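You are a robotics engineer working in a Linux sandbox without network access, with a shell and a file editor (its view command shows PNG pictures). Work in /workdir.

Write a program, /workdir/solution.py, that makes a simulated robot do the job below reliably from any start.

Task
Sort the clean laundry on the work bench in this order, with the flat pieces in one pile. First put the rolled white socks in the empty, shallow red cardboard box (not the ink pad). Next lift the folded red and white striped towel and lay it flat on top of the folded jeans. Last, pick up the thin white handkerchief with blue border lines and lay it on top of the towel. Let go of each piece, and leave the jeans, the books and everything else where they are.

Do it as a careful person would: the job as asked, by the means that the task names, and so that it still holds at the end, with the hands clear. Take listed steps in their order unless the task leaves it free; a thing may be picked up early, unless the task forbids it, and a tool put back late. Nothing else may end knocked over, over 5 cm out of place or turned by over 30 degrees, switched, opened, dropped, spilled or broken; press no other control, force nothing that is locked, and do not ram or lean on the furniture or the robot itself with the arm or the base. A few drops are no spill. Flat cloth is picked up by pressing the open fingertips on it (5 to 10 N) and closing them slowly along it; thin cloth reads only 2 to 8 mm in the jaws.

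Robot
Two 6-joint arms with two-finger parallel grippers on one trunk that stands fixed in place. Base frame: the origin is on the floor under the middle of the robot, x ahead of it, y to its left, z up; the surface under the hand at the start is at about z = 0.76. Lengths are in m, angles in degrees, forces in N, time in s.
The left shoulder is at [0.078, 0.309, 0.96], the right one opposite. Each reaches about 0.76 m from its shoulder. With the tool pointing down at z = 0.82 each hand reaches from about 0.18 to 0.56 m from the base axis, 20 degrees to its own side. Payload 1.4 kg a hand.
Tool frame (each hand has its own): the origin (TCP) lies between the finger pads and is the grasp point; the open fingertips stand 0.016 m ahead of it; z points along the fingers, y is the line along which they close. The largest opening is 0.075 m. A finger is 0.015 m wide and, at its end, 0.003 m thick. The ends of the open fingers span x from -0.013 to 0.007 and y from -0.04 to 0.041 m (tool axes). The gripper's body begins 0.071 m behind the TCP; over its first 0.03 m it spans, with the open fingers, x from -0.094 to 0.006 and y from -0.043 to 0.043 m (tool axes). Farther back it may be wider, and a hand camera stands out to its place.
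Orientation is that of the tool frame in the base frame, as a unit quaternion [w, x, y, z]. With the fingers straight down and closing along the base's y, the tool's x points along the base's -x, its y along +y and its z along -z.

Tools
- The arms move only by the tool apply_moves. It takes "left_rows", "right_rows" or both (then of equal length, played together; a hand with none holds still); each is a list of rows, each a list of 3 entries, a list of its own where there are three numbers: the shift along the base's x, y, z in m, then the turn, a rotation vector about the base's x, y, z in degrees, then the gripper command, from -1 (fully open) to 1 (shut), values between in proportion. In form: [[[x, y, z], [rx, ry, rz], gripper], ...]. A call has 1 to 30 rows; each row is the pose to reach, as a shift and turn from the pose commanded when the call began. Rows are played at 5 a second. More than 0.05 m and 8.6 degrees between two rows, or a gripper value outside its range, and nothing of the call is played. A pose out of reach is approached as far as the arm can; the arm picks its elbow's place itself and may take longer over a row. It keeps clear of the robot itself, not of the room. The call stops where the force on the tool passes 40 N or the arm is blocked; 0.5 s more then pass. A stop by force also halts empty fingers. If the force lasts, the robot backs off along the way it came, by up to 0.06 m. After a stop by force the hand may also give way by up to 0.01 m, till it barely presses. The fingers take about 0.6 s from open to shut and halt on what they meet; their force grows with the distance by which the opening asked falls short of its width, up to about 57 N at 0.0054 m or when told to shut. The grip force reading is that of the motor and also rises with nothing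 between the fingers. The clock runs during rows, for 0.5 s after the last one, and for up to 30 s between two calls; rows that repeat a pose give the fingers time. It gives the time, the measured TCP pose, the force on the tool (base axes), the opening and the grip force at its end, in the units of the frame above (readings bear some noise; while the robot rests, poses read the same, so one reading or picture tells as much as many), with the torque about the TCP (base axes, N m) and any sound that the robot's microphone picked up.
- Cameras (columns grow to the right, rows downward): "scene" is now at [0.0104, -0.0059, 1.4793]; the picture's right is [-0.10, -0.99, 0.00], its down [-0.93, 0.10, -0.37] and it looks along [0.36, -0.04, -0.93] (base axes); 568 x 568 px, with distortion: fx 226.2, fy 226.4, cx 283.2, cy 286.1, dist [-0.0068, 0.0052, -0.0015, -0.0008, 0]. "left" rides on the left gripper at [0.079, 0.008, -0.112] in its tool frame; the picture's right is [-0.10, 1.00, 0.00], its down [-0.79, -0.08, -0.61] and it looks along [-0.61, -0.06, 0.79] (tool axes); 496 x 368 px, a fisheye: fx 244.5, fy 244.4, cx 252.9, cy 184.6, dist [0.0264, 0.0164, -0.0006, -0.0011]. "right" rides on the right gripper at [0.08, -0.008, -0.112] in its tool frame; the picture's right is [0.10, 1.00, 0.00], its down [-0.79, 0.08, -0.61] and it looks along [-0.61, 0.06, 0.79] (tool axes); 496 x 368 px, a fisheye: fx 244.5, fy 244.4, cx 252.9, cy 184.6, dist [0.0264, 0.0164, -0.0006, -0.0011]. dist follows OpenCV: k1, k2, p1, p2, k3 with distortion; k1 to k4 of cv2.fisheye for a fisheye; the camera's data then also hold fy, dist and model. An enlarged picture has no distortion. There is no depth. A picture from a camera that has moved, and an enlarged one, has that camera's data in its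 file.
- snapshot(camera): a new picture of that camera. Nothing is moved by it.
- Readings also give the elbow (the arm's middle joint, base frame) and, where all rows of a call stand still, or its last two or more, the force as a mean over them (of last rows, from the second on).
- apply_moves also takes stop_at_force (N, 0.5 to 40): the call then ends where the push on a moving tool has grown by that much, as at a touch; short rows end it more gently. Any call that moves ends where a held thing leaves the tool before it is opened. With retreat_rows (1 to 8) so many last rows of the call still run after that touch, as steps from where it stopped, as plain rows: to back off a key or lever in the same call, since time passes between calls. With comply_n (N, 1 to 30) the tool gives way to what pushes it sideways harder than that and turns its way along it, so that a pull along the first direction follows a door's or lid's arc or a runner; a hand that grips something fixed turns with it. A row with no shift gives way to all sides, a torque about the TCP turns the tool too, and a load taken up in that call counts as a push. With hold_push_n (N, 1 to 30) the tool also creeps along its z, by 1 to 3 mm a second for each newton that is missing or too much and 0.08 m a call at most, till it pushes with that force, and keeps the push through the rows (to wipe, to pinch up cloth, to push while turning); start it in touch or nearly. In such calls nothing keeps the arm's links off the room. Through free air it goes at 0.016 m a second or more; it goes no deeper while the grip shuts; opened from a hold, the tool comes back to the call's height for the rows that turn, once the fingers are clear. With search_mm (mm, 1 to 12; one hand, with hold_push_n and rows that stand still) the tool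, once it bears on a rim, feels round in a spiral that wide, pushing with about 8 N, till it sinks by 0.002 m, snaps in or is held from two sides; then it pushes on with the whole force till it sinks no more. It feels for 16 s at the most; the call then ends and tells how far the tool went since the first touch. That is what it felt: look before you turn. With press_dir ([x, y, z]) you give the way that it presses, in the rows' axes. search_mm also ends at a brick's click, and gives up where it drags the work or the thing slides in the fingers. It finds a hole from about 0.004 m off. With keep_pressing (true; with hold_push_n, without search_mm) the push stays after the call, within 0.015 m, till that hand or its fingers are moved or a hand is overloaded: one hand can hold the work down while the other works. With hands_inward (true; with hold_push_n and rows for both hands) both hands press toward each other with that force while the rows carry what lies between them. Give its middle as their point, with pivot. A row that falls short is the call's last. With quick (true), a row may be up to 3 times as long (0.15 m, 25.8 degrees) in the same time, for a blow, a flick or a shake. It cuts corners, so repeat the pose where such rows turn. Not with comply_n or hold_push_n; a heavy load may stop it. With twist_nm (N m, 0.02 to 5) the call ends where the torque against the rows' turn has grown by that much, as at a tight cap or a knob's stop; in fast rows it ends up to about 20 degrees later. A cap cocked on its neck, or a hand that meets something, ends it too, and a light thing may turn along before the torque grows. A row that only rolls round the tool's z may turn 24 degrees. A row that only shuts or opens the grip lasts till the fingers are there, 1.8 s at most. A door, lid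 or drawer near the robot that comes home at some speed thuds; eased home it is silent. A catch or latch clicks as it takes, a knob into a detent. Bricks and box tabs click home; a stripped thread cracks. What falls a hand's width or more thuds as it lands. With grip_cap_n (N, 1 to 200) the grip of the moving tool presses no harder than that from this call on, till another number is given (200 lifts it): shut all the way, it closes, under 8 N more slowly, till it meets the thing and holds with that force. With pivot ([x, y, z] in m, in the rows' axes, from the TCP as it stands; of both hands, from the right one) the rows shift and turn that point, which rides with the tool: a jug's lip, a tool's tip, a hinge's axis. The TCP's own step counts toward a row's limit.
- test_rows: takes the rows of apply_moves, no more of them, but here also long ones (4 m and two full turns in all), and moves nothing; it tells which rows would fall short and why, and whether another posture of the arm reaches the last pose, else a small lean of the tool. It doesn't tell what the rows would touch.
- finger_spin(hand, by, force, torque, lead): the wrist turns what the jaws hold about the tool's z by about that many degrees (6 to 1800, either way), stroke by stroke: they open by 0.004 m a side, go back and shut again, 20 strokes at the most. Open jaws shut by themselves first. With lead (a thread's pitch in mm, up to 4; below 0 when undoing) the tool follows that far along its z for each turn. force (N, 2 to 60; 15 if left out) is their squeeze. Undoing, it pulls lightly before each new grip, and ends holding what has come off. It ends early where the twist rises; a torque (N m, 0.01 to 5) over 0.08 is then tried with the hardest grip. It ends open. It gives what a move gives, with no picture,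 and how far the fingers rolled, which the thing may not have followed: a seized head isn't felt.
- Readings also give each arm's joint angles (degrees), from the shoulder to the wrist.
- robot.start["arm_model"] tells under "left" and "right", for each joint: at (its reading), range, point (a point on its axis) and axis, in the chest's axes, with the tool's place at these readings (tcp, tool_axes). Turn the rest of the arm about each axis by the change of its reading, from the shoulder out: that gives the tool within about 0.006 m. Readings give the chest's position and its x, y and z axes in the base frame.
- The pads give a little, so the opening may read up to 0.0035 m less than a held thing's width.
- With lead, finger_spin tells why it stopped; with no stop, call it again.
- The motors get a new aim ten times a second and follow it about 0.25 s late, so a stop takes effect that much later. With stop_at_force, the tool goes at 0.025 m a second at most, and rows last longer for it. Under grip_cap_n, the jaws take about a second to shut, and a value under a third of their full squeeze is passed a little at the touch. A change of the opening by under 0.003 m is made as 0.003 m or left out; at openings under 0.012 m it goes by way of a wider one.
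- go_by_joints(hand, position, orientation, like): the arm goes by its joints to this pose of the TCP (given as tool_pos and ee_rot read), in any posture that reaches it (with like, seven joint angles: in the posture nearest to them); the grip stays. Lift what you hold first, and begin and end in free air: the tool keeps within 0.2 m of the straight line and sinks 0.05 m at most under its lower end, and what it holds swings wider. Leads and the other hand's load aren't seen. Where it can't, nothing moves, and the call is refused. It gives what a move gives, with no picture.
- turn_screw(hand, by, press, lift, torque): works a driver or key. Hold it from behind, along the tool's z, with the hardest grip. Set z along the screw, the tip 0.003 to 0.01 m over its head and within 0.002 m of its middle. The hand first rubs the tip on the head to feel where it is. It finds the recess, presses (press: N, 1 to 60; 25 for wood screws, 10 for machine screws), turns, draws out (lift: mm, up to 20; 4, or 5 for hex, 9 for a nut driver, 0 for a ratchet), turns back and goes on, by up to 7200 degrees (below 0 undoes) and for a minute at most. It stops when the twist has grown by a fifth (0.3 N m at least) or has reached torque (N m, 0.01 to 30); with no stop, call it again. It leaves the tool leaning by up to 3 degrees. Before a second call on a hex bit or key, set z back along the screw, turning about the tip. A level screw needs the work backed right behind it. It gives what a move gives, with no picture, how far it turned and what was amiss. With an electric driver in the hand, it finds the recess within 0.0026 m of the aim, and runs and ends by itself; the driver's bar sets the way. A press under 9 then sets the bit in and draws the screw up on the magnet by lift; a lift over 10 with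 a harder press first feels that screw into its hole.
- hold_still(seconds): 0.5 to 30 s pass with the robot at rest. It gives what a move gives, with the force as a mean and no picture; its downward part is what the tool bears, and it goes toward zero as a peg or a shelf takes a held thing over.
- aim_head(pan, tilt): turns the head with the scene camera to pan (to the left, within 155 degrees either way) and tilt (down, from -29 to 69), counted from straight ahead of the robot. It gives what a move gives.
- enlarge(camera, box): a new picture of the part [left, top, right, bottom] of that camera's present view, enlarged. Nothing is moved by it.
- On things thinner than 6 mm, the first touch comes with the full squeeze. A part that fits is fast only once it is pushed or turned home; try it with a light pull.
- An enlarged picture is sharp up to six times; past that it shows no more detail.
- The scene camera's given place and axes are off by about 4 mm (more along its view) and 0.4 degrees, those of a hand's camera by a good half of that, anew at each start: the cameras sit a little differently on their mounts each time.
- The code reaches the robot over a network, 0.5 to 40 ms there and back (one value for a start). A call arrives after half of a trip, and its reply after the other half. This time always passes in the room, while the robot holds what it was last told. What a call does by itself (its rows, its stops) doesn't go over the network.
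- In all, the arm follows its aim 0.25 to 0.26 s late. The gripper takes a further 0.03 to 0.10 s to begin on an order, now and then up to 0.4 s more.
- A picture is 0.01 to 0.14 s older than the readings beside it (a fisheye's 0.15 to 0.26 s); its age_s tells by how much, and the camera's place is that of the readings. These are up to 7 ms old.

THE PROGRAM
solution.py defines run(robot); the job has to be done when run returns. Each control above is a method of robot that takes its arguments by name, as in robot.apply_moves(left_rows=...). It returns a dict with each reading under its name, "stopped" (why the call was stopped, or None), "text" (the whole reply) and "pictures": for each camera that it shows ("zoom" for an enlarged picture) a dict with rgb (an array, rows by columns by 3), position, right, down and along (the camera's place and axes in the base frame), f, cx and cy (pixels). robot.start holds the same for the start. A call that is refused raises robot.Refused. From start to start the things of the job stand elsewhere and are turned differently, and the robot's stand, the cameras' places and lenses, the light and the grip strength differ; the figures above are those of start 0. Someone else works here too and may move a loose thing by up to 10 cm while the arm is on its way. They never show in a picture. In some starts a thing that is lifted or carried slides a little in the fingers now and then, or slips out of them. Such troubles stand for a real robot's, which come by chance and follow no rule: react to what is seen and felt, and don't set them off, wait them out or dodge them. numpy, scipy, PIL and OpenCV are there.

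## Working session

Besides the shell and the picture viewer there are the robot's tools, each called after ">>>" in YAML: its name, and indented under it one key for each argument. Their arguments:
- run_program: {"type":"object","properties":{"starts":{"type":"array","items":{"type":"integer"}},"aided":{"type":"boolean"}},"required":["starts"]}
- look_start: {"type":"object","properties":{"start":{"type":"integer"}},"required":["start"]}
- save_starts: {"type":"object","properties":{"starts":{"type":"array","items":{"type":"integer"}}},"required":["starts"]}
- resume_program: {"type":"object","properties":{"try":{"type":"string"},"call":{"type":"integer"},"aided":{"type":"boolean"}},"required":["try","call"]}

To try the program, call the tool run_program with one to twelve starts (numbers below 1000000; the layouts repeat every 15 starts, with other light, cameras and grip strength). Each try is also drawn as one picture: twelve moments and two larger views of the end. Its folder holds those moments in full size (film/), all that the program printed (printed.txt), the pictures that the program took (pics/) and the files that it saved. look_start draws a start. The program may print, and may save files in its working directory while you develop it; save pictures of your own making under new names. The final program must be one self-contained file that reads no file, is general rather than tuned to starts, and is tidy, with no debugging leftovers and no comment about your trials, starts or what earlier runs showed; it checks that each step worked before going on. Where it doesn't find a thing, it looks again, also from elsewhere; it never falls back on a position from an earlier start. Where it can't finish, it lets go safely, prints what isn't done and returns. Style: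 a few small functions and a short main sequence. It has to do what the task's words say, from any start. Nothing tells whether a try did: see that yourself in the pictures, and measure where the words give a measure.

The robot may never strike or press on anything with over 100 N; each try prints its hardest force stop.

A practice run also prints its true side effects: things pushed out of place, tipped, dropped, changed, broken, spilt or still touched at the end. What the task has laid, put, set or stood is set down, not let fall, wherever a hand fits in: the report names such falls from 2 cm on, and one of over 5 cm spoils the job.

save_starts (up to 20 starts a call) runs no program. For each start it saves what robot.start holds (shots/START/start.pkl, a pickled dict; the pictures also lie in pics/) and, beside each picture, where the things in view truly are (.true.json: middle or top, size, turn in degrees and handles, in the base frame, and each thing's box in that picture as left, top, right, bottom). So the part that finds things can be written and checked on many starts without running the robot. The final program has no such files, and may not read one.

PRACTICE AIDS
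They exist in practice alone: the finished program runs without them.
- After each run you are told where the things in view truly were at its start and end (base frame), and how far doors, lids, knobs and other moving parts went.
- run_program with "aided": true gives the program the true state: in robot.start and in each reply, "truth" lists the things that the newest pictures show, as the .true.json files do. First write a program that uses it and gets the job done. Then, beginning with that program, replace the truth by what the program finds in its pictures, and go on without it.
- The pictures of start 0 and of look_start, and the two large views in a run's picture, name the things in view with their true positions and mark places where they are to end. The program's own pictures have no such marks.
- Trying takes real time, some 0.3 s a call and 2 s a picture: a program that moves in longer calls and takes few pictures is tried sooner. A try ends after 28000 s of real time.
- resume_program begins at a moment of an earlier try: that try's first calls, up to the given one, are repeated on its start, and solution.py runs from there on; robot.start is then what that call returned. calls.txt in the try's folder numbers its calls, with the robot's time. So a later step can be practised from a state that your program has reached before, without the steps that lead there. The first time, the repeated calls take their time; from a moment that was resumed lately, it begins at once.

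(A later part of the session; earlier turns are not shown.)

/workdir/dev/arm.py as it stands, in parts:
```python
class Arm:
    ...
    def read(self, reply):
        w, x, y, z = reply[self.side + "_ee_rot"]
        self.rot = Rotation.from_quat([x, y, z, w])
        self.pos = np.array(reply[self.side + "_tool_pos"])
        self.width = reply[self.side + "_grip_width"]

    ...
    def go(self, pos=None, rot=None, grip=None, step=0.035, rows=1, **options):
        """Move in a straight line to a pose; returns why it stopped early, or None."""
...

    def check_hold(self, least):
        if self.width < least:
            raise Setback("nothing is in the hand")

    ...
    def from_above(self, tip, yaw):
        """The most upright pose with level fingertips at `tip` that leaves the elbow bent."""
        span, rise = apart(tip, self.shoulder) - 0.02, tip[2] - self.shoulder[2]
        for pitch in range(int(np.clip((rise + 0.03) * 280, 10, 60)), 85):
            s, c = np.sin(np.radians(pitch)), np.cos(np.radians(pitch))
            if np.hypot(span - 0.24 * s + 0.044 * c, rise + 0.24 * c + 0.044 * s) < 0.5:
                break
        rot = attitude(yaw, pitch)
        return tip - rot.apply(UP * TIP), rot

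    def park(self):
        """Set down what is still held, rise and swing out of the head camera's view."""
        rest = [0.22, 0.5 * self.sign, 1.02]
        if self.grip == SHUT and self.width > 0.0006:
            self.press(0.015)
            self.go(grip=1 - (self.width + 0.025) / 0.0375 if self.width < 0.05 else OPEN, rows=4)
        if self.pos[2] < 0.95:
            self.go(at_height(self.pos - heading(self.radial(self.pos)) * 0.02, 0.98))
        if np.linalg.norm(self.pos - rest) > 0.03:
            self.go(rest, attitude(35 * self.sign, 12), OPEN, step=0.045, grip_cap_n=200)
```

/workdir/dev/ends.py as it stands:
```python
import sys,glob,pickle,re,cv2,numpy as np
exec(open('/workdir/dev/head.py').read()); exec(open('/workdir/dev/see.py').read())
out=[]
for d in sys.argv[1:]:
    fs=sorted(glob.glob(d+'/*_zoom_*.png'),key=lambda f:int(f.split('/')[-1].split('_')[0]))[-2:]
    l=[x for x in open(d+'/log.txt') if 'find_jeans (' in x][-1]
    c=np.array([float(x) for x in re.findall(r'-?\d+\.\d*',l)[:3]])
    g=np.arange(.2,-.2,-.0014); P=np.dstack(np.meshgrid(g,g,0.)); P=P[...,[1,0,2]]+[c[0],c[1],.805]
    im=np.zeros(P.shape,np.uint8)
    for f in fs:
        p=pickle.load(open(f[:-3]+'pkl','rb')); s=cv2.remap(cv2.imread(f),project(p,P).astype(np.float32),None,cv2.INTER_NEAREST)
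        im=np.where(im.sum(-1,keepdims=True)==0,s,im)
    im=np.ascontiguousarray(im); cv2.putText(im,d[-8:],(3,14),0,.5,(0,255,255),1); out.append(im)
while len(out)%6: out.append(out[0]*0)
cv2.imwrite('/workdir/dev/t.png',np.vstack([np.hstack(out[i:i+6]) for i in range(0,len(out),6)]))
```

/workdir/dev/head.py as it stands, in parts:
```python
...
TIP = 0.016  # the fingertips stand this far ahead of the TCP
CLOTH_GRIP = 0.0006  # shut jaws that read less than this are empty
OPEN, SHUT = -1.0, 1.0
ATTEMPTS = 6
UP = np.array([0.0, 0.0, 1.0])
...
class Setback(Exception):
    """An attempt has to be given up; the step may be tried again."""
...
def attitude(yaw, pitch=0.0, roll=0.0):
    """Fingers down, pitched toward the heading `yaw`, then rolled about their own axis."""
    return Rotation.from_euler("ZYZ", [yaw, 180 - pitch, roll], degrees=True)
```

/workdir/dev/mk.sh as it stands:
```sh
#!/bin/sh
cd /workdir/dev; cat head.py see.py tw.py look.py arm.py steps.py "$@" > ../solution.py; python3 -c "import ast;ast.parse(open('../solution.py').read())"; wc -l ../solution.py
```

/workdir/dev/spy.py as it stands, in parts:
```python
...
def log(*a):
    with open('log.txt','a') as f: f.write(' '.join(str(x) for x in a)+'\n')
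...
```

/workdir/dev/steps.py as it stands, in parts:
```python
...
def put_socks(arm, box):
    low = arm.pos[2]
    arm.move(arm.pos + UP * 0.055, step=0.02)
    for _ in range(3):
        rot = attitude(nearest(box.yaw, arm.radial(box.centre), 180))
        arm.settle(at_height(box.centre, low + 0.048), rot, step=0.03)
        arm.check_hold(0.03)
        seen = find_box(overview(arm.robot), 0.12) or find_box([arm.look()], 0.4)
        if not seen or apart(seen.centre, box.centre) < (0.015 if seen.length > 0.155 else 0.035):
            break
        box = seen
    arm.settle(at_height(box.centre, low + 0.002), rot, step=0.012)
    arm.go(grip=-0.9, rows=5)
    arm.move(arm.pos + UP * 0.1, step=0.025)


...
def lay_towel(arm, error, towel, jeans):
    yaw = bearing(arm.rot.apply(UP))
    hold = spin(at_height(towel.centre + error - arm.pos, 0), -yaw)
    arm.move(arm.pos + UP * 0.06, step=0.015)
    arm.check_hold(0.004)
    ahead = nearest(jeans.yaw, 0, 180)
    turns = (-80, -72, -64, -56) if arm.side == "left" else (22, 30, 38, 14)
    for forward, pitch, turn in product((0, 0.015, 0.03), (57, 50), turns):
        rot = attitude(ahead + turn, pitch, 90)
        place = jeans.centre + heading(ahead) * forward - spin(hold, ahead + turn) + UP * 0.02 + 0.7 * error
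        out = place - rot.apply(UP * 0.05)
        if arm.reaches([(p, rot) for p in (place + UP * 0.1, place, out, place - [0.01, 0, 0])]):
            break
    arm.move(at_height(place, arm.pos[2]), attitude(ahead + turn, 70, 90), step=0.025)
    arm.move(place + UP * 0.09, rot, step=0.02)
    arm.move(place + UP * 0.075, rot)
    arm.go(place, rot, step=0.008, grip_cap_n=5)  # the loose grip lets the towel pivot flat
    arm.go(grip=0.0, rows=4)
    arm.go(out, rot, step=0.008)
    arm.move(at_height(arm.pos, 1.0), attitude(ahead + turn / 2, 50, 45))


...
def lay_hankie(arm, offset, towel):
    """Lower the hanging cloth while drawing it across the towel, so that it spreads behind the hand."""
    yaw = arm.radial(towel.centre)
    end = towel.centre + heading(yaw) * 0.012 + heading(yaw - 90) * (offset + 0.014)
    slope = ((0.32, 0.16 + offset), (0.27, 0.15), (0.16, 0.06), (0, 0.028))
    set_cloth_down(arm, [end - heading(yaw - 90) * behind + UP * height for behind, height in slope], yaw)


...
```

>>> run_program:
  starts: [85,87,89,90,91,92,93,95,99,101]

```text
start 85: the program ran to its end; ended at 107 s after 77 calls; force stops 0; side effects: none; picture: runs/024_start85/film.png
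truly, at the start (base frame, m): rolled socks middle [0.325, 0.47, 0.79], turned -49.0 degrees; red box top [0.333, 0.279, 0.764], turned 93.0 degrees; folded tea towel middle [0.435, -0.309, 0.858], turned -89.0 degrees; folded jeans middle [0.457, -0.002, 0.776], turned 90.0 degrees; handkerchief middle [0.619, 0.317, 0.779], its own corners [[0.491, 0.44, 0.779], [0.499, 0.191, 0.78], [0.746, 0.201, 0.779], [0.741, 0.442, 0.781]], 100% lying open; red card box middle [0.333, 0.279, 0.773], turned 93.0 degrees; book middle [0.444, -0.3, 0.835], turned -89.0 degrees; book middle [0.444, -0.3, 0.805], turned -89.0 degrees; book middle [0.444, -0.3, 0.775], turned -89.0 degrees; left bench drawer middle [0.422, 0.325, 0.645], slid to 0.0 (shut 0.0, open 0.32); table ironing board middle [0.617, 0.418, 0.769], turned -89.0 degrees; right bench drawer middle [0.433, -0.285, 0.645], slid to 0.0 (shut 0.0, open 0.32)
truly, at the end (base frame, m): rolled socks middle [0.335, 0.263, 0.794], turned 3.0 degrees; folded tea towel middle [0.479, 0.001, 0.8], turned -76.0 degrees; folded jeans middle [0.457, -0.002, 0.776], turned 90.0 degrees; handkerchief middle [0.473, -0.012, 0.811], its own corners [[0.381, 0.098, 0.792], [0.463, -0.068, 0.808], [0.575, -0.037, 0.792], [0.572, 0.087, 0.792]], 61% lying open; recipe card middle [0.303, -0.523, 0.761], turned -89.0 degrees; recipe card middle [0.408, -0.521, 0.761], turned -89.0 degrees; book middle [0.444, -0.3, 0.835], turned -89.0 degrees; red card box middle [0.333, 0.279, 0.773], turned 93.0 degrees; book middle [0.444, -0.3, 0.805], turned -89.0 degrees; book middle [0.444, -0.3, 0.775], turned -89.0 degrees; cassette middle [0.542, -0.448, 0.764], turned -99.0 degrees; cassette middle [0.539, -0.578, 0.764], turned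 -81.0 degrees
truly, parts that move: left bench drawer slides from 0 (shut) to 320 (open) mm: 0 at the start, 0 to 0 on the way, 0 at the end; right bench drawer slides from 0 (shut) to 320 (open) mm: 0 at the start, 0 to 0 on the way, 0 at the end; iron heat dial turns from 0 (shut) to 270 (open) degrees: 0 at the start, 0 to 0 on the way, 0 at the end; disc player play key slides from 0 (shut) to 2 (open) mm: -0 at the start, -0 to -0 on the way, -0 at the end; disc player open catch slides from 0 (shut) to 6 (open) mm: -0 at the start, -0 to -0 on the way, -0 at the end; disc player skip key slides from 0 (shut) to 2 (open) mm: -0 at the start, -0 to -0 on the way, -0 at the end
The laundry is sorted.

start 87: the program ran to its end; ended at 106 s after 78 calls; force stops 0; side effects: none; picture: runs/024_start87/film.png
truly, at the start (base frame, m): rolled socks middle [0.333, 0.416, 0.79], turned 129.0 degrees; red box top [0.29, 0.216, 0.764], turned -77.0 degrees; folded tea towel middle [0.38, -0.333, 0.858], turned -89.0 degrees; folded jeans middle [0.416, -0.024, 0.776], turned -89.0 degrees; handkerchief middle [0.568, 0.292, 0.779], its own corners [[0.441, 0.415, 0.779], [0.447, 0.167, 0.78], [0.695, 0.175, 0.779], [0.69, 0.416, 0.781]], 100% lying open; red card box middle [0.29, 0.216, 0.773], turned -77.0 degrees; book middle [0.39, -0.324, 0.835], turned -89.0 degrees; book middle [0.39, -0.324, 0.805], turned -89.0 degrees; book middle [0.39, -0.324, 0.775], turned -89.0 degrees; left bench drawer middle [0.371, 0.301, 0.645], slid to 0.0 (shut 0.0, open 0.32); table ironing board middle [0.566, 0.393, 0.769], turned -89.0 degrees; right bench drawer middle [0.379, -0.309, 0.645], slid to 0.0 (shut 0.0, open 0.32); sponge middle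 [0.666, 0.019, 0.776]; iron heat dial middle [0.639, 0.53, 0.909], turned to 0.0 degrees (shut 0.0, open 270.0)
truly, at the end (base frame, m): rolled socks middle [0.28, 0.217, 0.794], turned -170.0 degrees; folded tea towel middle [0.43, -0.035, 0.8], turned -85.0 degrees; folded jeans middle [0.416, -0.024, 0.776], turned -89.0 degrees; handkerchief middle [0.428, -0.037, 0.808], its own corners [[0.442, 0.037, 0.809], [0.397, -0.099, 0.809], [0.526, -0.043, 0.808], [0.523, 0.089, 0.792]], 59% lying open; recipe card middle [0.247, -0.546, 0.761], turned -89.0 degrees; recipe card middle [0.352, -0.545, 0.761], turned -89.0 degrees; book middle [0.39, -0.324, 0.835], turned -89.0 degrees; book middle [0.39, -0.324, 0.805], turned -89.0 degrees; book middle [0.39, -0.324, 0.775], turned -89.0 degrees; cassette middle [0.486, -0.473, 0.764], turned -99.0 degrees; cassette middle [0.483, -0.603, 0.764], turned -81.0 degrees; red card box middle [0.29, 0.216, 0.773], turned -77.0 degrees; iron heat dial middle [0.639, 0.53, 0.909], turned to 0.0 degrees (shut 0.0, open 270.0); cassette middle [0.573, -0.597, 0.764], turned -94.0 degrees; table ironing board middle [0.566, 0.393, 0.769], turned -89.0 degrees; iron middle [0.639, 0.533, 0.921], turned -98.0 degrees
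truly, parts that move: left bench drawer slides from 0 (shut) to 320 (open) mm: 0 at the start, 0 to 0 on the way, 0 at the end; right bench drawer slides from 0 (shut) to 320 (open) mm: 0 at the start, 0 to 0 on the way, 0 at the end; iron heat dial turns from 0 (shut) to 270 (open) degrees: 0 at the start, 0 to 0 on the way, 0 at the end; disc player play key slides from 0 (shut) to 2 (open) mm: -0 at the start, -0 to -0 on the way, -0 at the end; disc player open catch slides from 0 (shut) to 6 (open) mm: -0 at the start, -0 to -0 on the way, -0 at the end; disc player skip key slides from 0 (shut) to 2 (open) mm: -0 at the start, -0 to -0 on the way, -0 at the end
The laundry is sorted.

start 89: the program ran to its end; ended at 111 s after 79 calls; force stops 0; side effects: none; picture: runs/024_start89/film.png
truly, at the start (base frame, m): rolled socks middle [0.444, 0.427, 0.79], turned -163.0 degrees; red box top [0.337, 0.19, 0.764], turned 134.0 degrees; folded tea towel middle [0.422, -0.402, 0.858], turned -92.0 degrees; folded jeans middle [0.379, -0.117, 0.776], turned -91.0 degrees; handkerchief middle [0.642, 0.213, 0.779], its own corners [[0.522, 0.342, 0.779], [0.515, 0.094, 0.78], [0.763, 0.089, 0.779], [0.771, 0.331, 0.781]], 100% lying open; red card box middle [0.337, 0.19, 0.773], turned 134.0 degrees; book middle [0.433, -0.393, 0.835], turned -92.0 degrees; book middle [0.433, -0.393, 0.805], turned -92.0 degrees; book middle [0.433, -0.393, 0.775], turned -92.0 degrees; left bench drawer middle [0.446, 0.232, 0.645], slid to 0.0 (shut 0.0, open 0.32); right bench drawer middle [0.422, -0.378, 0.645], slid to 0.0 (shut 0.0, open 0.32); table ironing board middle [0.646, 0.314, 0.769], turned -92.0 degrees
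truly, at the end (base frame, m): rolled socks middle [0.335, 0.183, 0.794], turned -131.0 degrees; folded tea towel middle [0.391, -0.127, 0.8], turned -85.0 degrees; folded jeans middle [0.379, -0.117, 0.776], turned -91.0 degrees; handkerchief middle [0.384, -0.135, 0.81], its own corners [[0.428, -0.078, 0.808], [0.349, -0.186, 0.808], [0.434, -0.119, 0.809], [0.501, -0.035, 0.796]], 54% lying open; recipe card middle [0.279, -0.607, 0.761], turned -92.0 degrees; book middle [0.434, -0.394, 0.835], turned -92.0 degrees; book middle [0.433, -0.394, 0.805], turned -92.0 degrees; recipe card middle [0.384, -0.612, 0.761], turned -92.0 degrees; book middle [0.433, -0.393, 0.775], turned -92.0 degrees; cassette middle [0.522, -0.547, 0.764], turned -102.0 degrees; red card box middle [0.337, 0.19, 0.773], turned 134.0 degrees; cassette middle [0.512, -0.677, 0.764], turned -84.0 degrees; right bench drawer middle [0.422, -0.378, 0.645], slid to 0.0 (shut 0.0, open 0.32)
truly, parts that move: left bench drawer slides from 0 (shut) to 320 (open) mm: 0 at the start, 0 to 0 on the way, 0 at the end; right bench drawer slides from 0 (shut) to 320 (open) mm: 0 at the start, 0 to 0 on the way, 0 at the end; iron heat dial turns from 0 (shut) to 270 (open) degrees: 0 at the start, 0 to 0 on the way, 0 at the end; disc player play key slides from 0 (shut) to 2 (open) mm: -0 at the start, -0 to -0 on the way, -0 at the end; disc player open catch slides from 0 (shut) to 6 (open) mm: -0 at the start, -0 to -0 on the way, -0 at the end; disc player skip key slides from 0 (shut) to 2 (open) mm: -0 at the start, -0 to -0 on the way, -0 at the end
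The laundry is sorted.

start 90: the program ran to its end; ended at 100 s after 78 calls; force stops 0; side effects: none; picture: runs/024_start90/film.png
truly, at the start (base frame, m): rolled socks middle [0.379, 0.4, 0.79], turned -140.0 degrees; red box top [0.373, 0.214, 0.764], turned -162.0 degrees; folded tea towel middle [0.416, -0.457, 0.858], turned -90.0 degrees; folded jeans middle [0.444, -0.179, 0.776], turned 95.0 degrees; handkerchief middle [0.607, 0.167, 0.779], its own corners [[0.481, 0.291, 0.779], [0.485, 0.042, 0.78], [0.733, 0.049, 0.779], [0.73, 0.29, 0.781]], 100% lying open; book middle [0.426, -0.448, 0.835], turned -90.0 degrees; book middle [0.426, -0.448, 0.805], turned -90.0 degrees; book middle [0.426, -0.448, 0.775], turned -90.0 degrees; red card box middle [0.373, 0.214, 0.773], turned -162.0 degrees; rubber stamp middle [0.675, -0.357, 0.799], turned -90.0 degrees; right bench drawer middle [0.415, -0.434, 0.645], slid to 0.0 (shut 0.0, open 0.32); iron middle [0.68, 0.408, 0.921], turned -98.0 degrees; iron heat dial middle [0.68, 0.404, 0.909], turned to 0.0 degrees (shut 0.0, open 270.0); sponge middle [0.704, -0.107, 0.776]; table ironing board middle [0.606, 0.268, 0.769], turned -90.0 degrees
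truly, at the end (base frame, m): rolled socks middle [0.36, 0.208, 0.794], turned 110.0 degrees; folded tea towel middle [0.451, -0.185, 0.8], turned -86.0 degrees; folded jeans middle [0.444, -0.179, 0.776], turned 95.0 degrees; handkerchief middle [0.445, -0.204, 0.807], its own corners [[0.39, -0.068, 0.793], [0.381, -0.267, 0.803], [0.436, -0.148, 0.808], [0.595, -0.171, 0.811]], 65% lying open; book middle [0.426, -0.449, 0.835], turned -90.0 degrees; book middle [0.426, -0.448, 0.805], turned -90.0 degrees; recipe card middle [0.282, -0.669, 0.761], turned -90.0 degrees; book middle [0.426, -0.448, 0.775], turned -90.0 degrees; recipe card middle [0.387, -0.669, 0.761], turned -90.0 degrees; cassette middle [0.522, -0.598, 0.764], turned -100.0 degrees; right bench drawer middle [0.415, -0.434, 0.645], slid to 0.0 (shut 0.0, open 0.32); red card box middle [0.373, 0.214, 0.773], turned -162.0 degrees
truly, parts that move: right bench drawer slides from 0 (shut) to 320 (open) mm: 0 at the start, 0 to 0 on the way, 0 at the end; iron heat dial turns from 0 (shut) to 270 (open) degrees: 0 at the start, 0 to 0 on the way, 0 at the end; left bench drawer slides from 0 (shut) to 320 (open) mm: 0 at the start, 0 to 0 on the way, 0 at the end; disc player play key slides from 0 (shut) to 2 (open) mm: -0 at the start, -0 to -0 on the way, -0 at the end; disc player skip key slides from 0 (shut) to 2 (open) mm: -0 at the start, -0 to -0 on the way, -0 at the end; disc player open catch slides from 0 (shut) to 6 (open) mm: -0 at the start, -0 to -0 on the way, -0 at the end
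The laundry is sorted.

start 91: the program ran to its end; ended at 100 s after 78 calls; force stops 0; side effects: none; picture: runs/024_start91/film.png
truly, at the start (base frame, m): rolled socks middle [0.288, 0.479, 0.79], turned 70.0 degrees; red box top [0.278, 0.299, 0.764], turned 99.0 degrees; folded tea towel middle [0.448, -0.309, 0.858], turned -87.0 degrees; folded jeans middle [0.47, 0.002, 0.776], turned -87.0 degrees; handkerchief middle [0.606, 0.325, 0.779], its own corners [[0.474, 0.441, 0.779], [0.491, 0.193, 0.78], [0.739, 0.213, 0.779], [0.723, 0.454, 0.781]], 100% lying open; red card box middle [0.278, 0.299, 0.773], turned 99.0 degrees; book middle [0.458, -0.299, 0.835], turned -87.0 degrees; book middle [0.458, -0.299, 0.805], turned -87.0 degrees; book middle [0.458, -0.299, 0.775], turned -87.0 degrees; left bench drawer middle [0.41, 0.324, 0.645], slid to 0.0 (shut 0.0, open 0.32); table ironing board middle [0.6, 0.425, 0.769], turned -87.0 degrees; right bench drawer middle [0.446, -0.285, 0.645], slid to 0.0 (shut 0.0, open 0.32); iron heat dial middle [0.667, 0.566, 0.909], turned to 0.0 degrees (shut 0.0, open 270.0)
truly, at the end (base frame, m): rolled socks middle [0.273, 0.287, 0.794], turned 6.0 degrees; folded tea towel middle [0.487, -0.004, 0.8], turned -81.0 degrees; folded jeans middle [0.47, 0.002, 0.776], turned -87.0 degrees; handkerchief middle [0.502, -0.026, 0.808], its own corners [[0.482, 0.08, 0.806], [0.453, -0.096, 0.793], [0.589, -0.057, 0.795], [0.612, 0.093, 0.794]], 64% lying open; recipe card middle [0.326, -0.528, 0.761], turned -87.0 degrees; recipe card middle [0.431, -0.521, 0.761], turned -87.0 degrees; red card box middle [0.278, 0.299, 0.773], turned 99.0 degrees; book middle [0.458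, -0.299, 0.835], turned -87.0 degrees; book middle [0.458, -0.299, 0.805], turned -87.0 degrees; book middle [0.458, -0.299, 0.775], turned -87.0 degrees; cassette middle [0.562, -0.444, 0.764], turned -97.0 degrees; cassette middle [0.565, -0.574, 0.764], turned -79.0 degrees
truly, parts that move: left bench drawer slides from 0 (shut) to 320 (open) mm: 0 at the start, 0 to 0 on the way, 0 at the end; right bench drawer slides from 0 (shut) to 320 (open) mm: 0 at the start, 0 to 0 on the way, 0 at the end; iron heat dial turns from 0 (shut) to 270 (open) degrees: 0 at the start, 0 to 0 on the way, 0 at the end; disc player play key slides from 0 (shut) to 2 (open) mm: -0 at the start, -0 to -0 on the way, -0 at the end; disc player open catch slides from 0 (shut) to 6 (open) mm: -0 at the start, -0 to -0 on the way, -0 at the end; disc player skip key slides from 0 (shut) to 2 (open) mm: -0 at the start, -0 to -0 on the way, -0 at the end
The laundry is sorted.

start 92: the program ran to its end; ended at 101 s after 77 calls; force stops 0; side effects: none; picture: runs/024_start92/film.png
truly, at the start (base frame, m): rolled socks middle [0.428, 0.284, 0.79], turned -115.0 degrees; red box top [0.414, 0.122, 0.764], turned -7.0 degrees; folded tea towel middle [0.494, -0.467, 0.858], turned -91.0 degrees; folded jeans middle [0.533, -0.17, 0.776], turned -96.0 degrees; handkerchief middle [0.705, 0.15, 0.779], its own corners [[0.583, 0.278, 0.779], [0.58, 0.029, 0.78], [0.828, 0.028, 0.779], [0.832, 0.27, 0.781]], 100% lying open; book middle [0.505, -0.459, 0.835], turned -91.0 degrees; book middle [0.505, -0.459, 0.805], turned -91.0 degrees; book middle [0.505, -0.459, 0.775], turned -91.0 degrees; red card box middle [0.414, 0.122, 0.773], turned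 -7.0 degrees; right bench drawer middle [0.494, -0.444, 0.645], slid to 0.0 (shut 0.0, open 0.32)
truly, at the end (base frame, m): rolled socks middle [0.411, 0.134, 0.794], turned 81.0 degrees; folded tea towel middle [0.544, -0.179, 0.8], turned -111.0 degrees; folded jeans middle [0.532, -0.17, 0.776], turned -96.0 degrees; handkerchief middle [0.537, -0.194, 0.806], its own corners [[0.44, -0.065, 0.792], [0.518, -0.264, 0.793], [0.615, -0.237, 0.806], [0.64, -0.089, 0.802]], 75% lying open; book middle [0.504, -0.459, 0.835], turned -91.0 degrees; recipe card middle [0.354, -0.675, 0.761], turned -91.0 degrees; book middle [0.505, -0.459, 0.805], turned -91.0 degrees; book middle [0.505, -0.459, 0.775], turned -91.0 degrees; recipe card middle [0.459, -0.678, 0.761], turned -91.0 degrees
truly, parts that move: right bench drawer slides from 0 (shut) to 320 (open) mm: 0 at the start, 0 to 0 on the way, 0 at the end; left bench drawer slides from 0 (shut) to 320 (open) mm: 0 at the start, 0 to 0 on the way, 0 at the end; iron heat dial turns from 0 (shut) to 270 (open) degrees: 0 at the start, 0 to 0 on the way, 0 at the end; disc player play key slides from 0 (shut) to 2 (open) mm: -0 at the start, -0 to -0 on the way, -0 at the end; disc player skip key slides from 0 (shut) to 2 (open) mm: -0 at the start, -0 to -0 on the way, -0 at the end; disc player open catch slides from 0 (shut) to 6 (open) mm: -0 at the start, -0 to -0 on the way, -0 at the end
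The laundry is sorted.

start 93: the program ran to its end; ended at 108 s after 75 calls; force stops 0; side effects: none; picture: runs/024_start93/film.png
truly, at the start (base frame, m): rolled socks middle [0.24, 0.423, 0.79], turned 92.0 degrees; red box top [0.367, 0.279, 0.764], turned 5.0 degrees; folded tea towel middle [0.402, -0.286, 0.858], turned -89.0 degrees; folded jeans middle [0.36, -0.016, 0.776], turned -84.0 degrees; handkerchief middle [0.588, 0.34, 0.779], its own corners [[0.461, 0.462, 0.779], [0.467, 0.214, 0.78], [0.715, 0.223, 0.779], [0.71, 0.464, 0.781]], 100% lying open; red card box middle [0.367, 0.279, 0.773], turned 5.0 degrees; book middle [0.412, -0.277, 0.835], turned -89.0 degrees; book middle [0.412, -0.277, 0.805], turned -89.0 degrees; book middle [0.412, -0.277, 0.775], turned -89.0 degrees; left bench drawer middle [0.391, 0.348, 0.645], slid to 0.0 (shut 0.0, open 0.32); table ironing board middle [0.586, 0.441, 0.769], turned -89.0 degrees; right bench drawer middle [0.401, -0.262, 0.645], slid to 0.0 (shut 0.0, open 0.32)
truly, at the end (base frame, m): rolled socks middle [0.351, 0.277, 0.794], turned -84.0 degrees; red box top [0.363, 0.279, 0.764], turned 5.0 degrees; folded tea towel middle [0.363, -0.027, 0.8], turned -84.0 degrees; folded jeans middle [0.36, -0.016, 0.776], turned -84.0 degrees; handkerchief middle [0.361, -0.047, 0.809], its own corners [[0.277, 0.081, 0.792], [0.293, -0.106, 0.795], [0.457, -0.079, 0.792], [0.507, 0.0, 0.793]], 70% lying open; recipe card middle [0.271, -0.499, 0.761], turned -89.0 degrees; recipe card middle [0.376, -0.498, 0.761], turned -89.0 degrees; book middle [0.412, -0.277, 0.835], turned -89.0 degrees; book middle [0.412, -0.277, 0.805], turned -89.0 degrees; red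 card box middle [0.363, 0.279, 0.773], turned 5.0 degrees; book middle [0.412, -0.277, 0.775], turned -89.0 degrees; cassette middle [0.506, -0.556, 0.764], turned -81.0 degrees; cassette middle [0.509, -0.426, 0.764], turned -99.0 degrees; eject key middle [0.541, -0.779, 0.905], slid to -0.0 (shut 0.0, open 0.008); fabric mist bottle middle [0.431, -0.851, 1.191], turned -99.0 degrees
truly, parts that move: left bench drawer slides from 0 (shut) to 320 (open) mm: 0 at the start, 0 to 0 on the way, 0 at the end; right bench drawer slides from 0 (shut) to 320 (open) mm: 0 at the start, 0 to 0 on the way, 0 at the end; eject key slides from 0 (shut) to 8 (open) mm: -0 at the start, -0 to -0 on the way, -0 at the end; disc player play key slides from 0 (shut) to 2 (open) mm: -0 at the start, -0 to -0 on the way, -0 at the end; disc player open catch slides from 0 (shut) to 6 (open) mm: -0 at the start, -0 to -0 on the way, -0 at the end; disc player skip key slides from 0 (shut) to 2 (open) mm: -0 at the start, -0 to -0 on the way, -0 at the end; iron heat dial turns from 0 (shut) to 270 (open) degrees: 0 at the start, 0 to 0 on the way, 0 at the end
The laundry is sorted.

start 95: the program ran to its end; ended at 113 s after 79 calls; force stops 0; side effects: none; picture: runs/024_start95/film.png
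truly, at the start (base frame, m): rolled socks middle [0.298, 0.477, 0.79], turned 61.0 degrees; red box top [0.346, 0.26, 0.764], turned 2.0 degrees; folded tea towel middle [0.424, -0.3, 0.858], turned -86.0 degrees; folded jeans middle [0.398, -0.029, 0.776], turned -88.0 degrees; handkerchief middle [0.572, 0.336, 0.779], its own corners [[0.438, 0.451, 0.779], [0.459, 0.203, 0.78], [0.706, 0.227, 0.779], [0.686, 0.468, 0.781]], 100% lying open; book middle [0.434, -0.29, 0.835], turned -86.0 degrees; red card box middle [0.346, 0.26, 0.773], turned 2.0 degrees; book middle [0.434, -0.29, 0.805], turned -86.0 degrees; book middle [0.434, -0.29, 0.775], turned -86.0 degrees; table ironing board middle [0.564, 0.436, 0.769], turned -86.0 degrees; left bench drawer middle [0.375, 0.332, 0.645], slid to 0.0 (shut 0.0, open 0.32); iron heat dial middle [0.628, 0.578, 0.909], turned to 0.0 degrees (shut 0.0, open 270.0); iron middle [0.628, 0.581, 0.921], turned -94.0 degrees; right bench drawer middle [0.422, -0.276, 0.645], slid to 0.0 (shut 0.0, open 0.32)
truly, at the end (base frame, m): rolled socks middle [0.341, 0.268, 0.794], turned -87.0 degrees; red box top [0.345, 0.26, 0.764], turned 2.0 degrees; folded tea towel middle [0.407, -0.039, 0.8], turned -77.0 degrees; folded jeans middle [0.398, -0.029, 0.776], turned -88.0 degrees; handkerchief middle [0.401, -0.043, 0.811], its own corners [[0.358, 0.05, 0.792], [0.357, -0.11, 0.818], [0.502, -0.077, 0.792], [0.503, 0.057, 0.792]], 62% lying open; recipe card middle [0.306, -0.521, 0.761], turned -86.0 degrees; recipe card middle [0.41, -0.513, 0.761], turned -86.0 degrees; book middle [0.434, -0.291, 0.835], turned -86.0 degrees; book middle [0.434, -0.29, 0.805], turned -86.0 degrees; red card box middle [0.345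, 0.26, 0.773], turned 2.0 degrees; book middle [0.434, -0.29, 0.775], turned -86.0 degrees; cassette middle [0.54, -0.433, 0.764], turned -96.0 degrees; cassette middle [0.544, -0.563, 0.764], turned -78.0 degrees; iron heat dial middle [0.628, 0.578, 0.909], turned to 0.0 degrees (shut 0.0, open 270.0); table ironing board middle [0.564, 0.437, 0.769], turned -86.0 degrees; iron middle [0.628, 0.581, 0.921], turned -94.0 degrees
truly, parts that move: left bench drawer slides from 0 (shut) to 320 (open) mm: 0 at the start, 0 to 0 on the way, 0 at the end; iron heat dial turns from 0 (shut) to 270 (open) degrees: 0 at the start, 0 to 0 on the way, 0 at the end; right bench drawer slides from 0 (shut) to 320 (open) mm: 0 at the start, 0 to 0 on the way, 0 at the end; disc player play key slides from 0 (shut) to 2 (open) mm: -0 at the start, -0 to -0 on the way, -0 at the end; disc player open catch slides from 0 (shut) to 6 (open) mm: -0 at the start, -0 to -0 on the way, -0 at the end; disc player skip key slides from 0 (shut) to 2 (open) mm: -0 at the start, -0 to -0 on the way, -0 at the end
The laundry is sorted.

start 99: the program ran to its end; ended at 108 s after 89 calls; force stops 0; side effects: none; picture: runs/024_start99/film.png
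truly, at the start (base frame, m): rolled socks middle [0.4, 0.228, 0.79], turned 64.0 degrees; red box top [0.313, 0.054, 0.764], turned 94.0 degrees; folded tea towel middle [0.39, -0.519, 0.858], turned -96.0 degrees; folded jeans middle [0.461, -0.216, 0.776], turned -96.0 degrees; handkerchief middle [0.647, 0.082, 0.779], its own corners [[0.535, 0.218, 0.779], [0.512, -0.03, 0.78], [0.76, -0.049, 0.779], [0.782, 0.191, 0.781]], 100% lying open; red card box middle [0.313, 0.054, 0.773], turned 94.0 degrees; book middle [0.401, -0.511, 0.835], turned -96.0 degrees; book middle [0.401, -0.511, 0.805], turned -96.0 degrees; book middle [0.401, -0.511, 0.775], turned -96.0 degrees; left bench drawer middle [0.453, 0.112, 0.645], slid to 0.0 (shut 0.0, open 0.32); right bench drawer middle [0.392, -0.495, 0.645], slid to 0.0 (shut 0.0, open 0.32)
truly, at the end (base frame, m): rolled socks middle [0.309, 0.035, 0.794], turned 6.0 degrees; folded tea towel middle [0.472, -0.221, 0.8], turned -91.0 degrees; folded jeans middle [0.461, -0.216, 0.776], turned -96.0 degrees; handkerchief middle [0.443, -0.238, 0.809], its own corners [[0.438, -0.136, 0.792], [0.422, -0.312, 0.794], [0.457, -0.213, 0.811], [0.59, -0.183, 0.794]], 58% lying open; book middle [0.401, -0.511, 0.835], turned -96.0 degrees; book middle [0.401, -0.511, 0.805], turned -96.0 degrees; book middle [0.401, -0.511, 0.775], turned -96.0 degrees; recipe card middle [0.235, -0.715, 0.761], turned -96.0 degrees; recipe card middle [0.339, -0.726, 0.761], turned -96.0 degrees; cassette middle [0.48, -0.67, 0.764], turned -106.0 degrees; right bench drawer middle [0.392, -0.495, 0.645], slid to 0.0 (shut 0.0, open 0.32)
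truly, parts that move: left bench drawer slides from 0 (shut) to 320 (open) mm: 0 at the start, 0 to 0 on the way, 0 at the end; right bench drawer slides from 0 (shut) to 320 (open) mm: 0 at the start, 0 to 0 on the way, 0 at the end; iron heat dial turns from 0 (shut) to 270 (open) degrees: 0 at the start, 0 to 0 on the way, 0 at the end; disc player play key slides from 0 (shut) to 2 (open) mm: -0 at the start, -0 to -0 on the way, -0 at the end; disc player skip key slides from 0 (shut) to 2 (open) mm: -0 at the start, -0 to -0 on the way, -0 at the end; disc player open catch slides from 0 (shut) to 6 (open) mm: -0 at the start, -0 to -0 on the way, -0 at the end
The laundry is sorted.

start 101: the program ran to its end; ended at 106 s after 79 calls; force stops 0; side effects: none; picture: runs/024_start101/film.png
truly, at the start (base frame, m): rolled socks middle [0.396, 0.263, 0.79], turned -132.0 degrees; red box top [0.397, 0.12, 0.764], turned -98.0 degrees; folded tea towel middle [0.413, -0.429, 0.858], turned -95.0 degrees; folded jeans middle [0.481, -0.125, 0.776], turned -95.0 degrees; handkerchief middle [0.663, 0.174, 0.779], its own corners [[0.55, 0.309, 0.779], [0.53, 0.062, 0.78], [0.778, 0.045, 0.779], [0.798, 0.285, 0.781]], 100% lying open; red card box middle [0.397, 0.12, 0.773], turned -98.0 degrees; book middle [0.424, -0.421, 0.835], turned -95.0 degrees; book middle [0.424, -0.421, 0.805], turned -95.0 degrees; book middle [0.424, -0.421, 0.775], turned -95.0 degrees; left bench drawer middle [0.469, 0.203, 0.645], slid to 0.0 (shut 0.0, open 0.32); right bench drawer middle [0.415, -0.405, 0.645], slid to 0.0 (shut 0.0, open 0.32)
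truly, at the end (base frame, m): rolled socks middle [0.387, 0.136, 0.794], turned 175.0 degrees; red box top [0.397, 0.122, 0.764], turned -97.0 degrees; folded tea towel middle [0.487, -0.121, 0.8], turned -81.0 degrees; folded jeans middle [0.481, -0.125, 0.776], turned -95.0 degrees; handkerchief middle [0.482, -0.102, 0.81], its own corners [[0.423, -0.004, 0.792], [0.452, -0.176, 0.817], [0.585, -0.108, 0.793], [0.514, 0.026, 0.766]], 55% lying open; recipe card middle [0.26, -0.627, 0.761], turned -95.0 degrees; book middle [0.426, -0.422, 0.835], turned -95.0 degrees; book middle [0.425, -0.421, 0.805], turned -95.0 degrees; recipe card middle [0.365, -0.636, 0.761], turned -95.0 degrees; book middle [0.424, -0.421, 0.775], turned -95.0 degrees; cassette middle [0.505, -0.579, 0.764], turned -105.0 degrees; cassette middle [0.489, -0.708, 0.764], turned -87.0 degrees; right bench drawer middle [0.415, -0.405, 0.645], slid to 0.0 (shut 0.0, open 0.32)
truly, parts that move: left bench drawer slides from 0 (shut) to 320 (open) mm: 0 at the start, 0 to 0 on the way, 0 at the end; right bench drawer slides from 0 (shut) to 320 (open) mm: 0 at the start, 0 to 0 on the way, 0 at the end; iron heat dial turns from 0 (shut) to 270 (open) degrees: 0 at the start, 0 to 0 on the way, 0 at the end; disc player play key slides from 0 (shut) to 2 (open) mm: -0 at the start, -0 to -0 on the way, -0 at the end; disc player open catch slides from 0 (shut) to 6 (open) mm: -0 at the start, -0 to -0 on the way, -0 at the end; disc player skip key slides from 0 (shut) to 2 (open) mm: -0 at the start, -0 to -0 on the way, -0 at the end
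The laundry is sorted.
```

```bash
cd /workdir/runs; python3 ../dev/ends.py 024_*; grep '!' 024_*/log.txt | cut -c1-190
```

```text
024_start101/log.txt:    ! left hand out of reach, approached as far as the arm can: row 1 (row 1: the arm can't take that pose from this posture; short by 0.0 m and 7.0 degrees)
024_start85/log.txt:    ! left hand out of reach, approached as far as the arm can: row 7 (row 7: joint 4 at its end (1 is at the shoulder); short by 0.02 m and 2.0 degrees)
024_start90/log.txt:    ! right hand out of reach, approached as far as the arm can: row 1 (row 1: the arm can't take that pose from this posture; short by 0.0 m and 3.0 degrees)
024_start91/log.txt:    ! left hand out of reach, approached as far as the arm can: row 7 (row 7: joint 6 at its end (1 is at the shoulder); short by 0.009 m and 1.0 degrees)
```

View /workdir/dev/t.png

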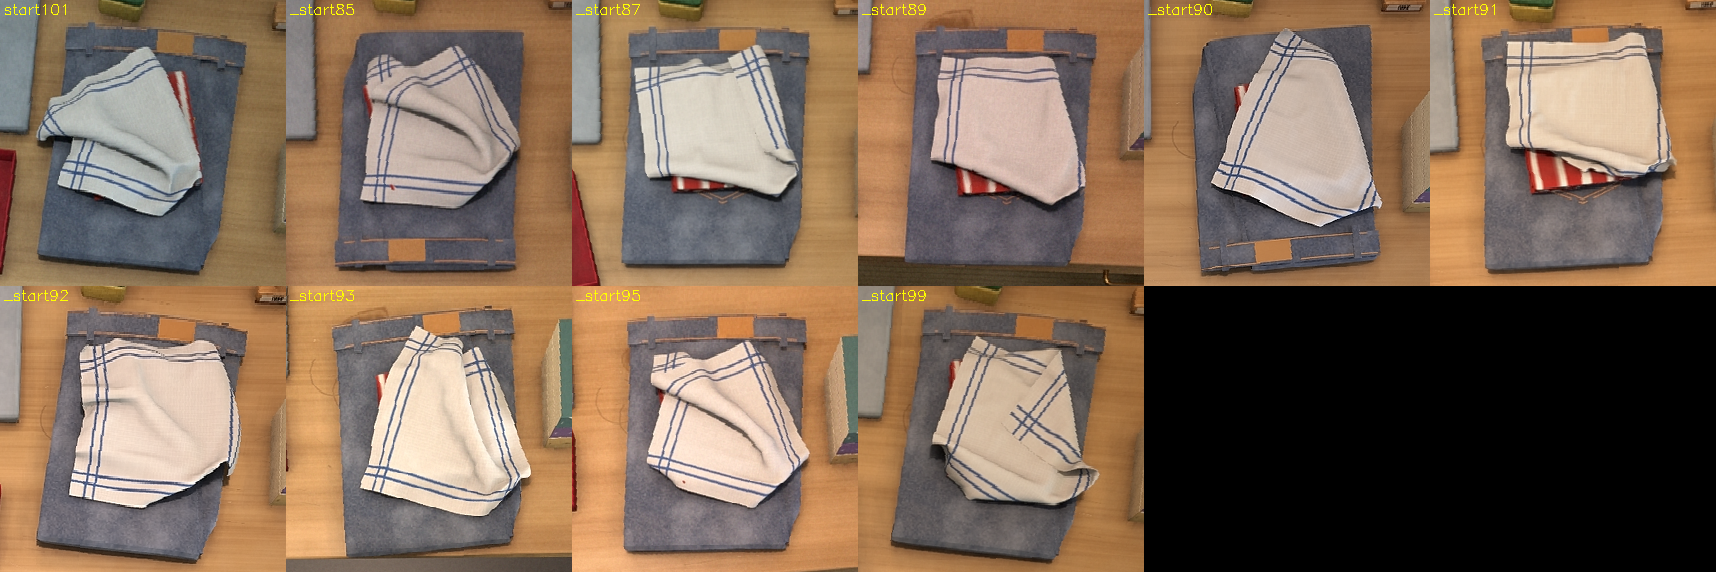

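```bash
cd /workdir/runs; for s in 85 91 101; do echo "# $s"; grep -v pic 024_start$s/log.txt | grep -B3 -A2 '!' | cut -c1-135; done; cd ../dev; sed -i 's/heading(yaw) \* 0.012 + heading(yaw - 90) \* (offset + 0.014)/heading(yaw) * 0.01 + heading(yaw - 90) * (offset + 0.008)/' steps.py; grep -n "test_rows" ../runs/024_start87/calls.txt ../runs/024_start90/calls.txt ../runs/024_start101/calls.txt | head
```

```text
# 85
t=84.8 l n=5 d=[-0.003  0.003  0.081] g=1.0 -> [0.557 0.256 0.85 ] F[-9.1, 0.7, -1.6] w=0.0017 q[5, 59, 0, 44, 68, 83, -37]
t=87.0 l n=7 d=[ 0.002 -0.     0.113] g=1.0 -> [0.557 0.255 0.955] F[-8.2, 1.1, -4.2] w=0.0017 q[3, 51, 0, 35, 77, 76, -37]
t=89.0 l n=7 d=[-0.001  0.003  0.126] g=1.0 -> [0.557 0.258 1.076] F[-3.9, -0.3, -0.1] w=0.0017 q[0, 48, 0, 15, 86, 66, -37] 
    ! left hand out of reach, approached as far as the arm can: row 7 (row 7: joint 4 at its end (1 is at the shoulder); short by 0.02 
t=90.7 l n=6 d=[ 0.041 -0.084 -0.005] g=1.0 -> [0.596 0.178 1.066] F[6.0, 0.2, 3.1] w=0.0017 q[8, 40, 0, 38, 58, 69, -18]
t=92.8 l n=7 d=[-0.024 -0.047 -0.101] g=1.0 -> [0.573 0.126 0.965] F[2.9, -0.5, 1.0] w=0.0017 q[17, 47, 0, 43, 60, 81, -15]
# 91
t=53.0 l n=11 d=[-0.003  0.001 -0.084] g=1.0 -> [0.412 0.018 0.847] F[-3.6, 3.0, 7.8] w=0.0128 q[31, 28, 0, 143, -50, 56, -115]
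t=54.3 l n=4 d=[0. 0. 0.] g=0.0 -> [0.403 0.026 0.819] F[1.7, 1.1, 2.0] w=0.0376 q[31, 30, 0, 143, -46, 57, -115]
t=56.2 l n=7 d=[-0.019  0.044  0.017] g=0.0 -> [0.384 0.063 0.826] F[1.6, -1.4, -1.7] w=0.0376 q[27, 22, 0, 150, -39, 55, -117] 
    ! left hand out of reach, approached as far as the arm can: row 7 (row 7: joint 6 at its end (1 is at the shoulder); short by 0.009
t=59.0 l n=11 d=[0.    0.    0.174] g=0.0 -> [0.383 0.063 1.001] F[-1.3, 3.6, -1.9] w=0.0376 q[42, -6, 0, 120, 15, 95, -40]
t=62.9 l n=17 d=[-0.163  0.437  0.019] g=-1.0 -> [0.22  0.499 1.02 ] F[-2.2, -5.0, -3.7] w=0.0744 q[-51, -4, 0, 98, 74, 86, -15]
# 101
t=55.2 l n=1 d=[ 0.002 -0.005 -0.011] g=1.0 -> [ 0.402 -0.097  0.913] F[-5.2, 5.4, 1.4] w=0.0099 q[44, 23, 0, 118, -13, 61, -111]
t=57.9 l n=11 d=[-0.    -0.    -0.086] g=1.0 -> [ 0.415 -0.114  0.87 ] F[-4.2, 5.8, 7.8] w=0.0132 q[44, 35, 0, 120, -35, 60, -112]
t=59.1 l n=4 d=[0. 0. 0.] g=0.0 -> [ 0.416 -0.116  0.876] F[-0.1, -0.1, 0.6] w=0.0128 q[44, 35, 0, 120, -36, 60, -112] 
    ! left hand out of reach, approached as far as the arm can: row 1 (row 1: the arm can't take that pose from this posture; short by 
t=61.4 l n=9 d=[-0.022  0.061 -0.022] g=0.0 -> [ 0.395 -0.06   0.839] F[0.8, -4.8, 0.0] w=0.0378 q[40, 33, 0, 132, -41, 56, -115]
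t=64.2 l n=11 d=[0.    0.    0.161] g=0.0 -> [ 0.385 -0.04   0.963] F[-2.1, 2.6, -3.8] w=0.0378 q[49, 12, 0, 106, 15, 88, -37]
../runs/024_start87/calls.txt:40:40 47.0 s test_rows
../runs/024_start87/calls.txt:41:41 47.0 s test_rows
../runs/024_start90/calls.txt:41:41 45.6 s test_rows
../runs/024_start90/calls.txt:42:42 45.6 s test_rows
../runs/024_start101/calls.txt:42:42 50.5 s test_rows
../runs/024_start101/calls.txt:43:43 50.6 s test_rows
```

```bash
cd /workdir/dev; python3 - <<'E'
s=open('arm.py').read()
a=s.index('        span, rise = apart'); b=s.index('        return tip - rot.apply(UP * TIP), rot')
s=s[:a]+'''        for pitch in range(int(np.clip((tip[2] - 0.93) * 280, 10, 60)), 85):
            rot = attitude(yaw, pitch)
            wrist = tip - rot.apply(WRIST_TO_TIP)
            if np.linalg.norm(wrist - self.shoulder) < EASY_REACH:
                break
'''+s[b:]
s=s.replace('''    def check_hold(''','''    def let_go(self, width):
        self.go(grip=max(OPEN, 1 - 2 * width / JAW_SPAN), rows=4)
        if self.width < width - 0.005:
            self.go(rows=3)

    def check_hold(''')
s=s.replace("self.width > 0.0006","self.width > CLOTH_GRIP").replace("self.go(grip=1 - (self.width + 0.025) / 0.0375 if self.width < 0.05 else OPEN, rows=4)","self.let_go(self.width + 0.028)")
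open('arm.py','w').write(s)
s=open('steps.py').read()
s=s.replace("arm.go(grip=-0.9, rows=5)","arm.let_go(0.071)").replace("arm.go(grip=0.0, rows=4)","arm.let_go(0.038)")
open('steps.py','w').write(s)
h=open('head.py').read()
h=h.replace("OPEN, SHUT = -1.0, 1.0","OPEN, SHUT, JAW_SPAN = -1.0, 1.0, 0.075").replace("\nCELL =","WRIST_TO_TIP = [0.044, 0.0, 0.24]  # in tool axes\nEASY_REACH = 0.52  # from shoulder to wrist, with the elbow still bent\n\nCELL =")
open('head.py','w').write(h)
E
cat > x4.py <<'E'


DROPS={'lay_towel':(1,0.45)}
_move=Arm.move; _cnt={}
def move2(s,pos,rot=None,**k):
    import sys
    fr=sys._getframe(1); names=[]
    while fr: names.append(fr.f_code.co_name); fr=fr.f_back
    for n in list(DROPS):
        if n in names:
            _cnt[n]=_cnt.get(n,-1)+1
            if _cnt[n]==DROPS[n][0]:
                f=DROPS.pop(n)[1]; rot=rot or s.rot
                _move(s,s.pos+(pos-s.pos)*f,Rotation.from_rotvec((rot*s.rot.inv()).as_rotvec()*f)*s.rot,**k)
                log('DROP',n)
                s.go(grip=OPEN,rows=2)
                if n=='lay_towel': s.go(s.pos-s.rot.apply(UP*.04),step=.045)
                s.go(grip=SHUT,rows=2)
                raise Setback('test drop in '+n)
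    _move(s,pos,rot,**k)
Arm.move=move2
E
sed -i "s/rot=rot or s.rot/rot=s.rot if rot is None else rot/; s/^DROPS=.*/DROPS={'put_socks':(1,0.6),'lay_towel':(1,0.45),'lay_hankie':(2,0.6)}/" x4.py; sh mk.sh x4.py spy.py
```

```text
586 ../solution.py
```

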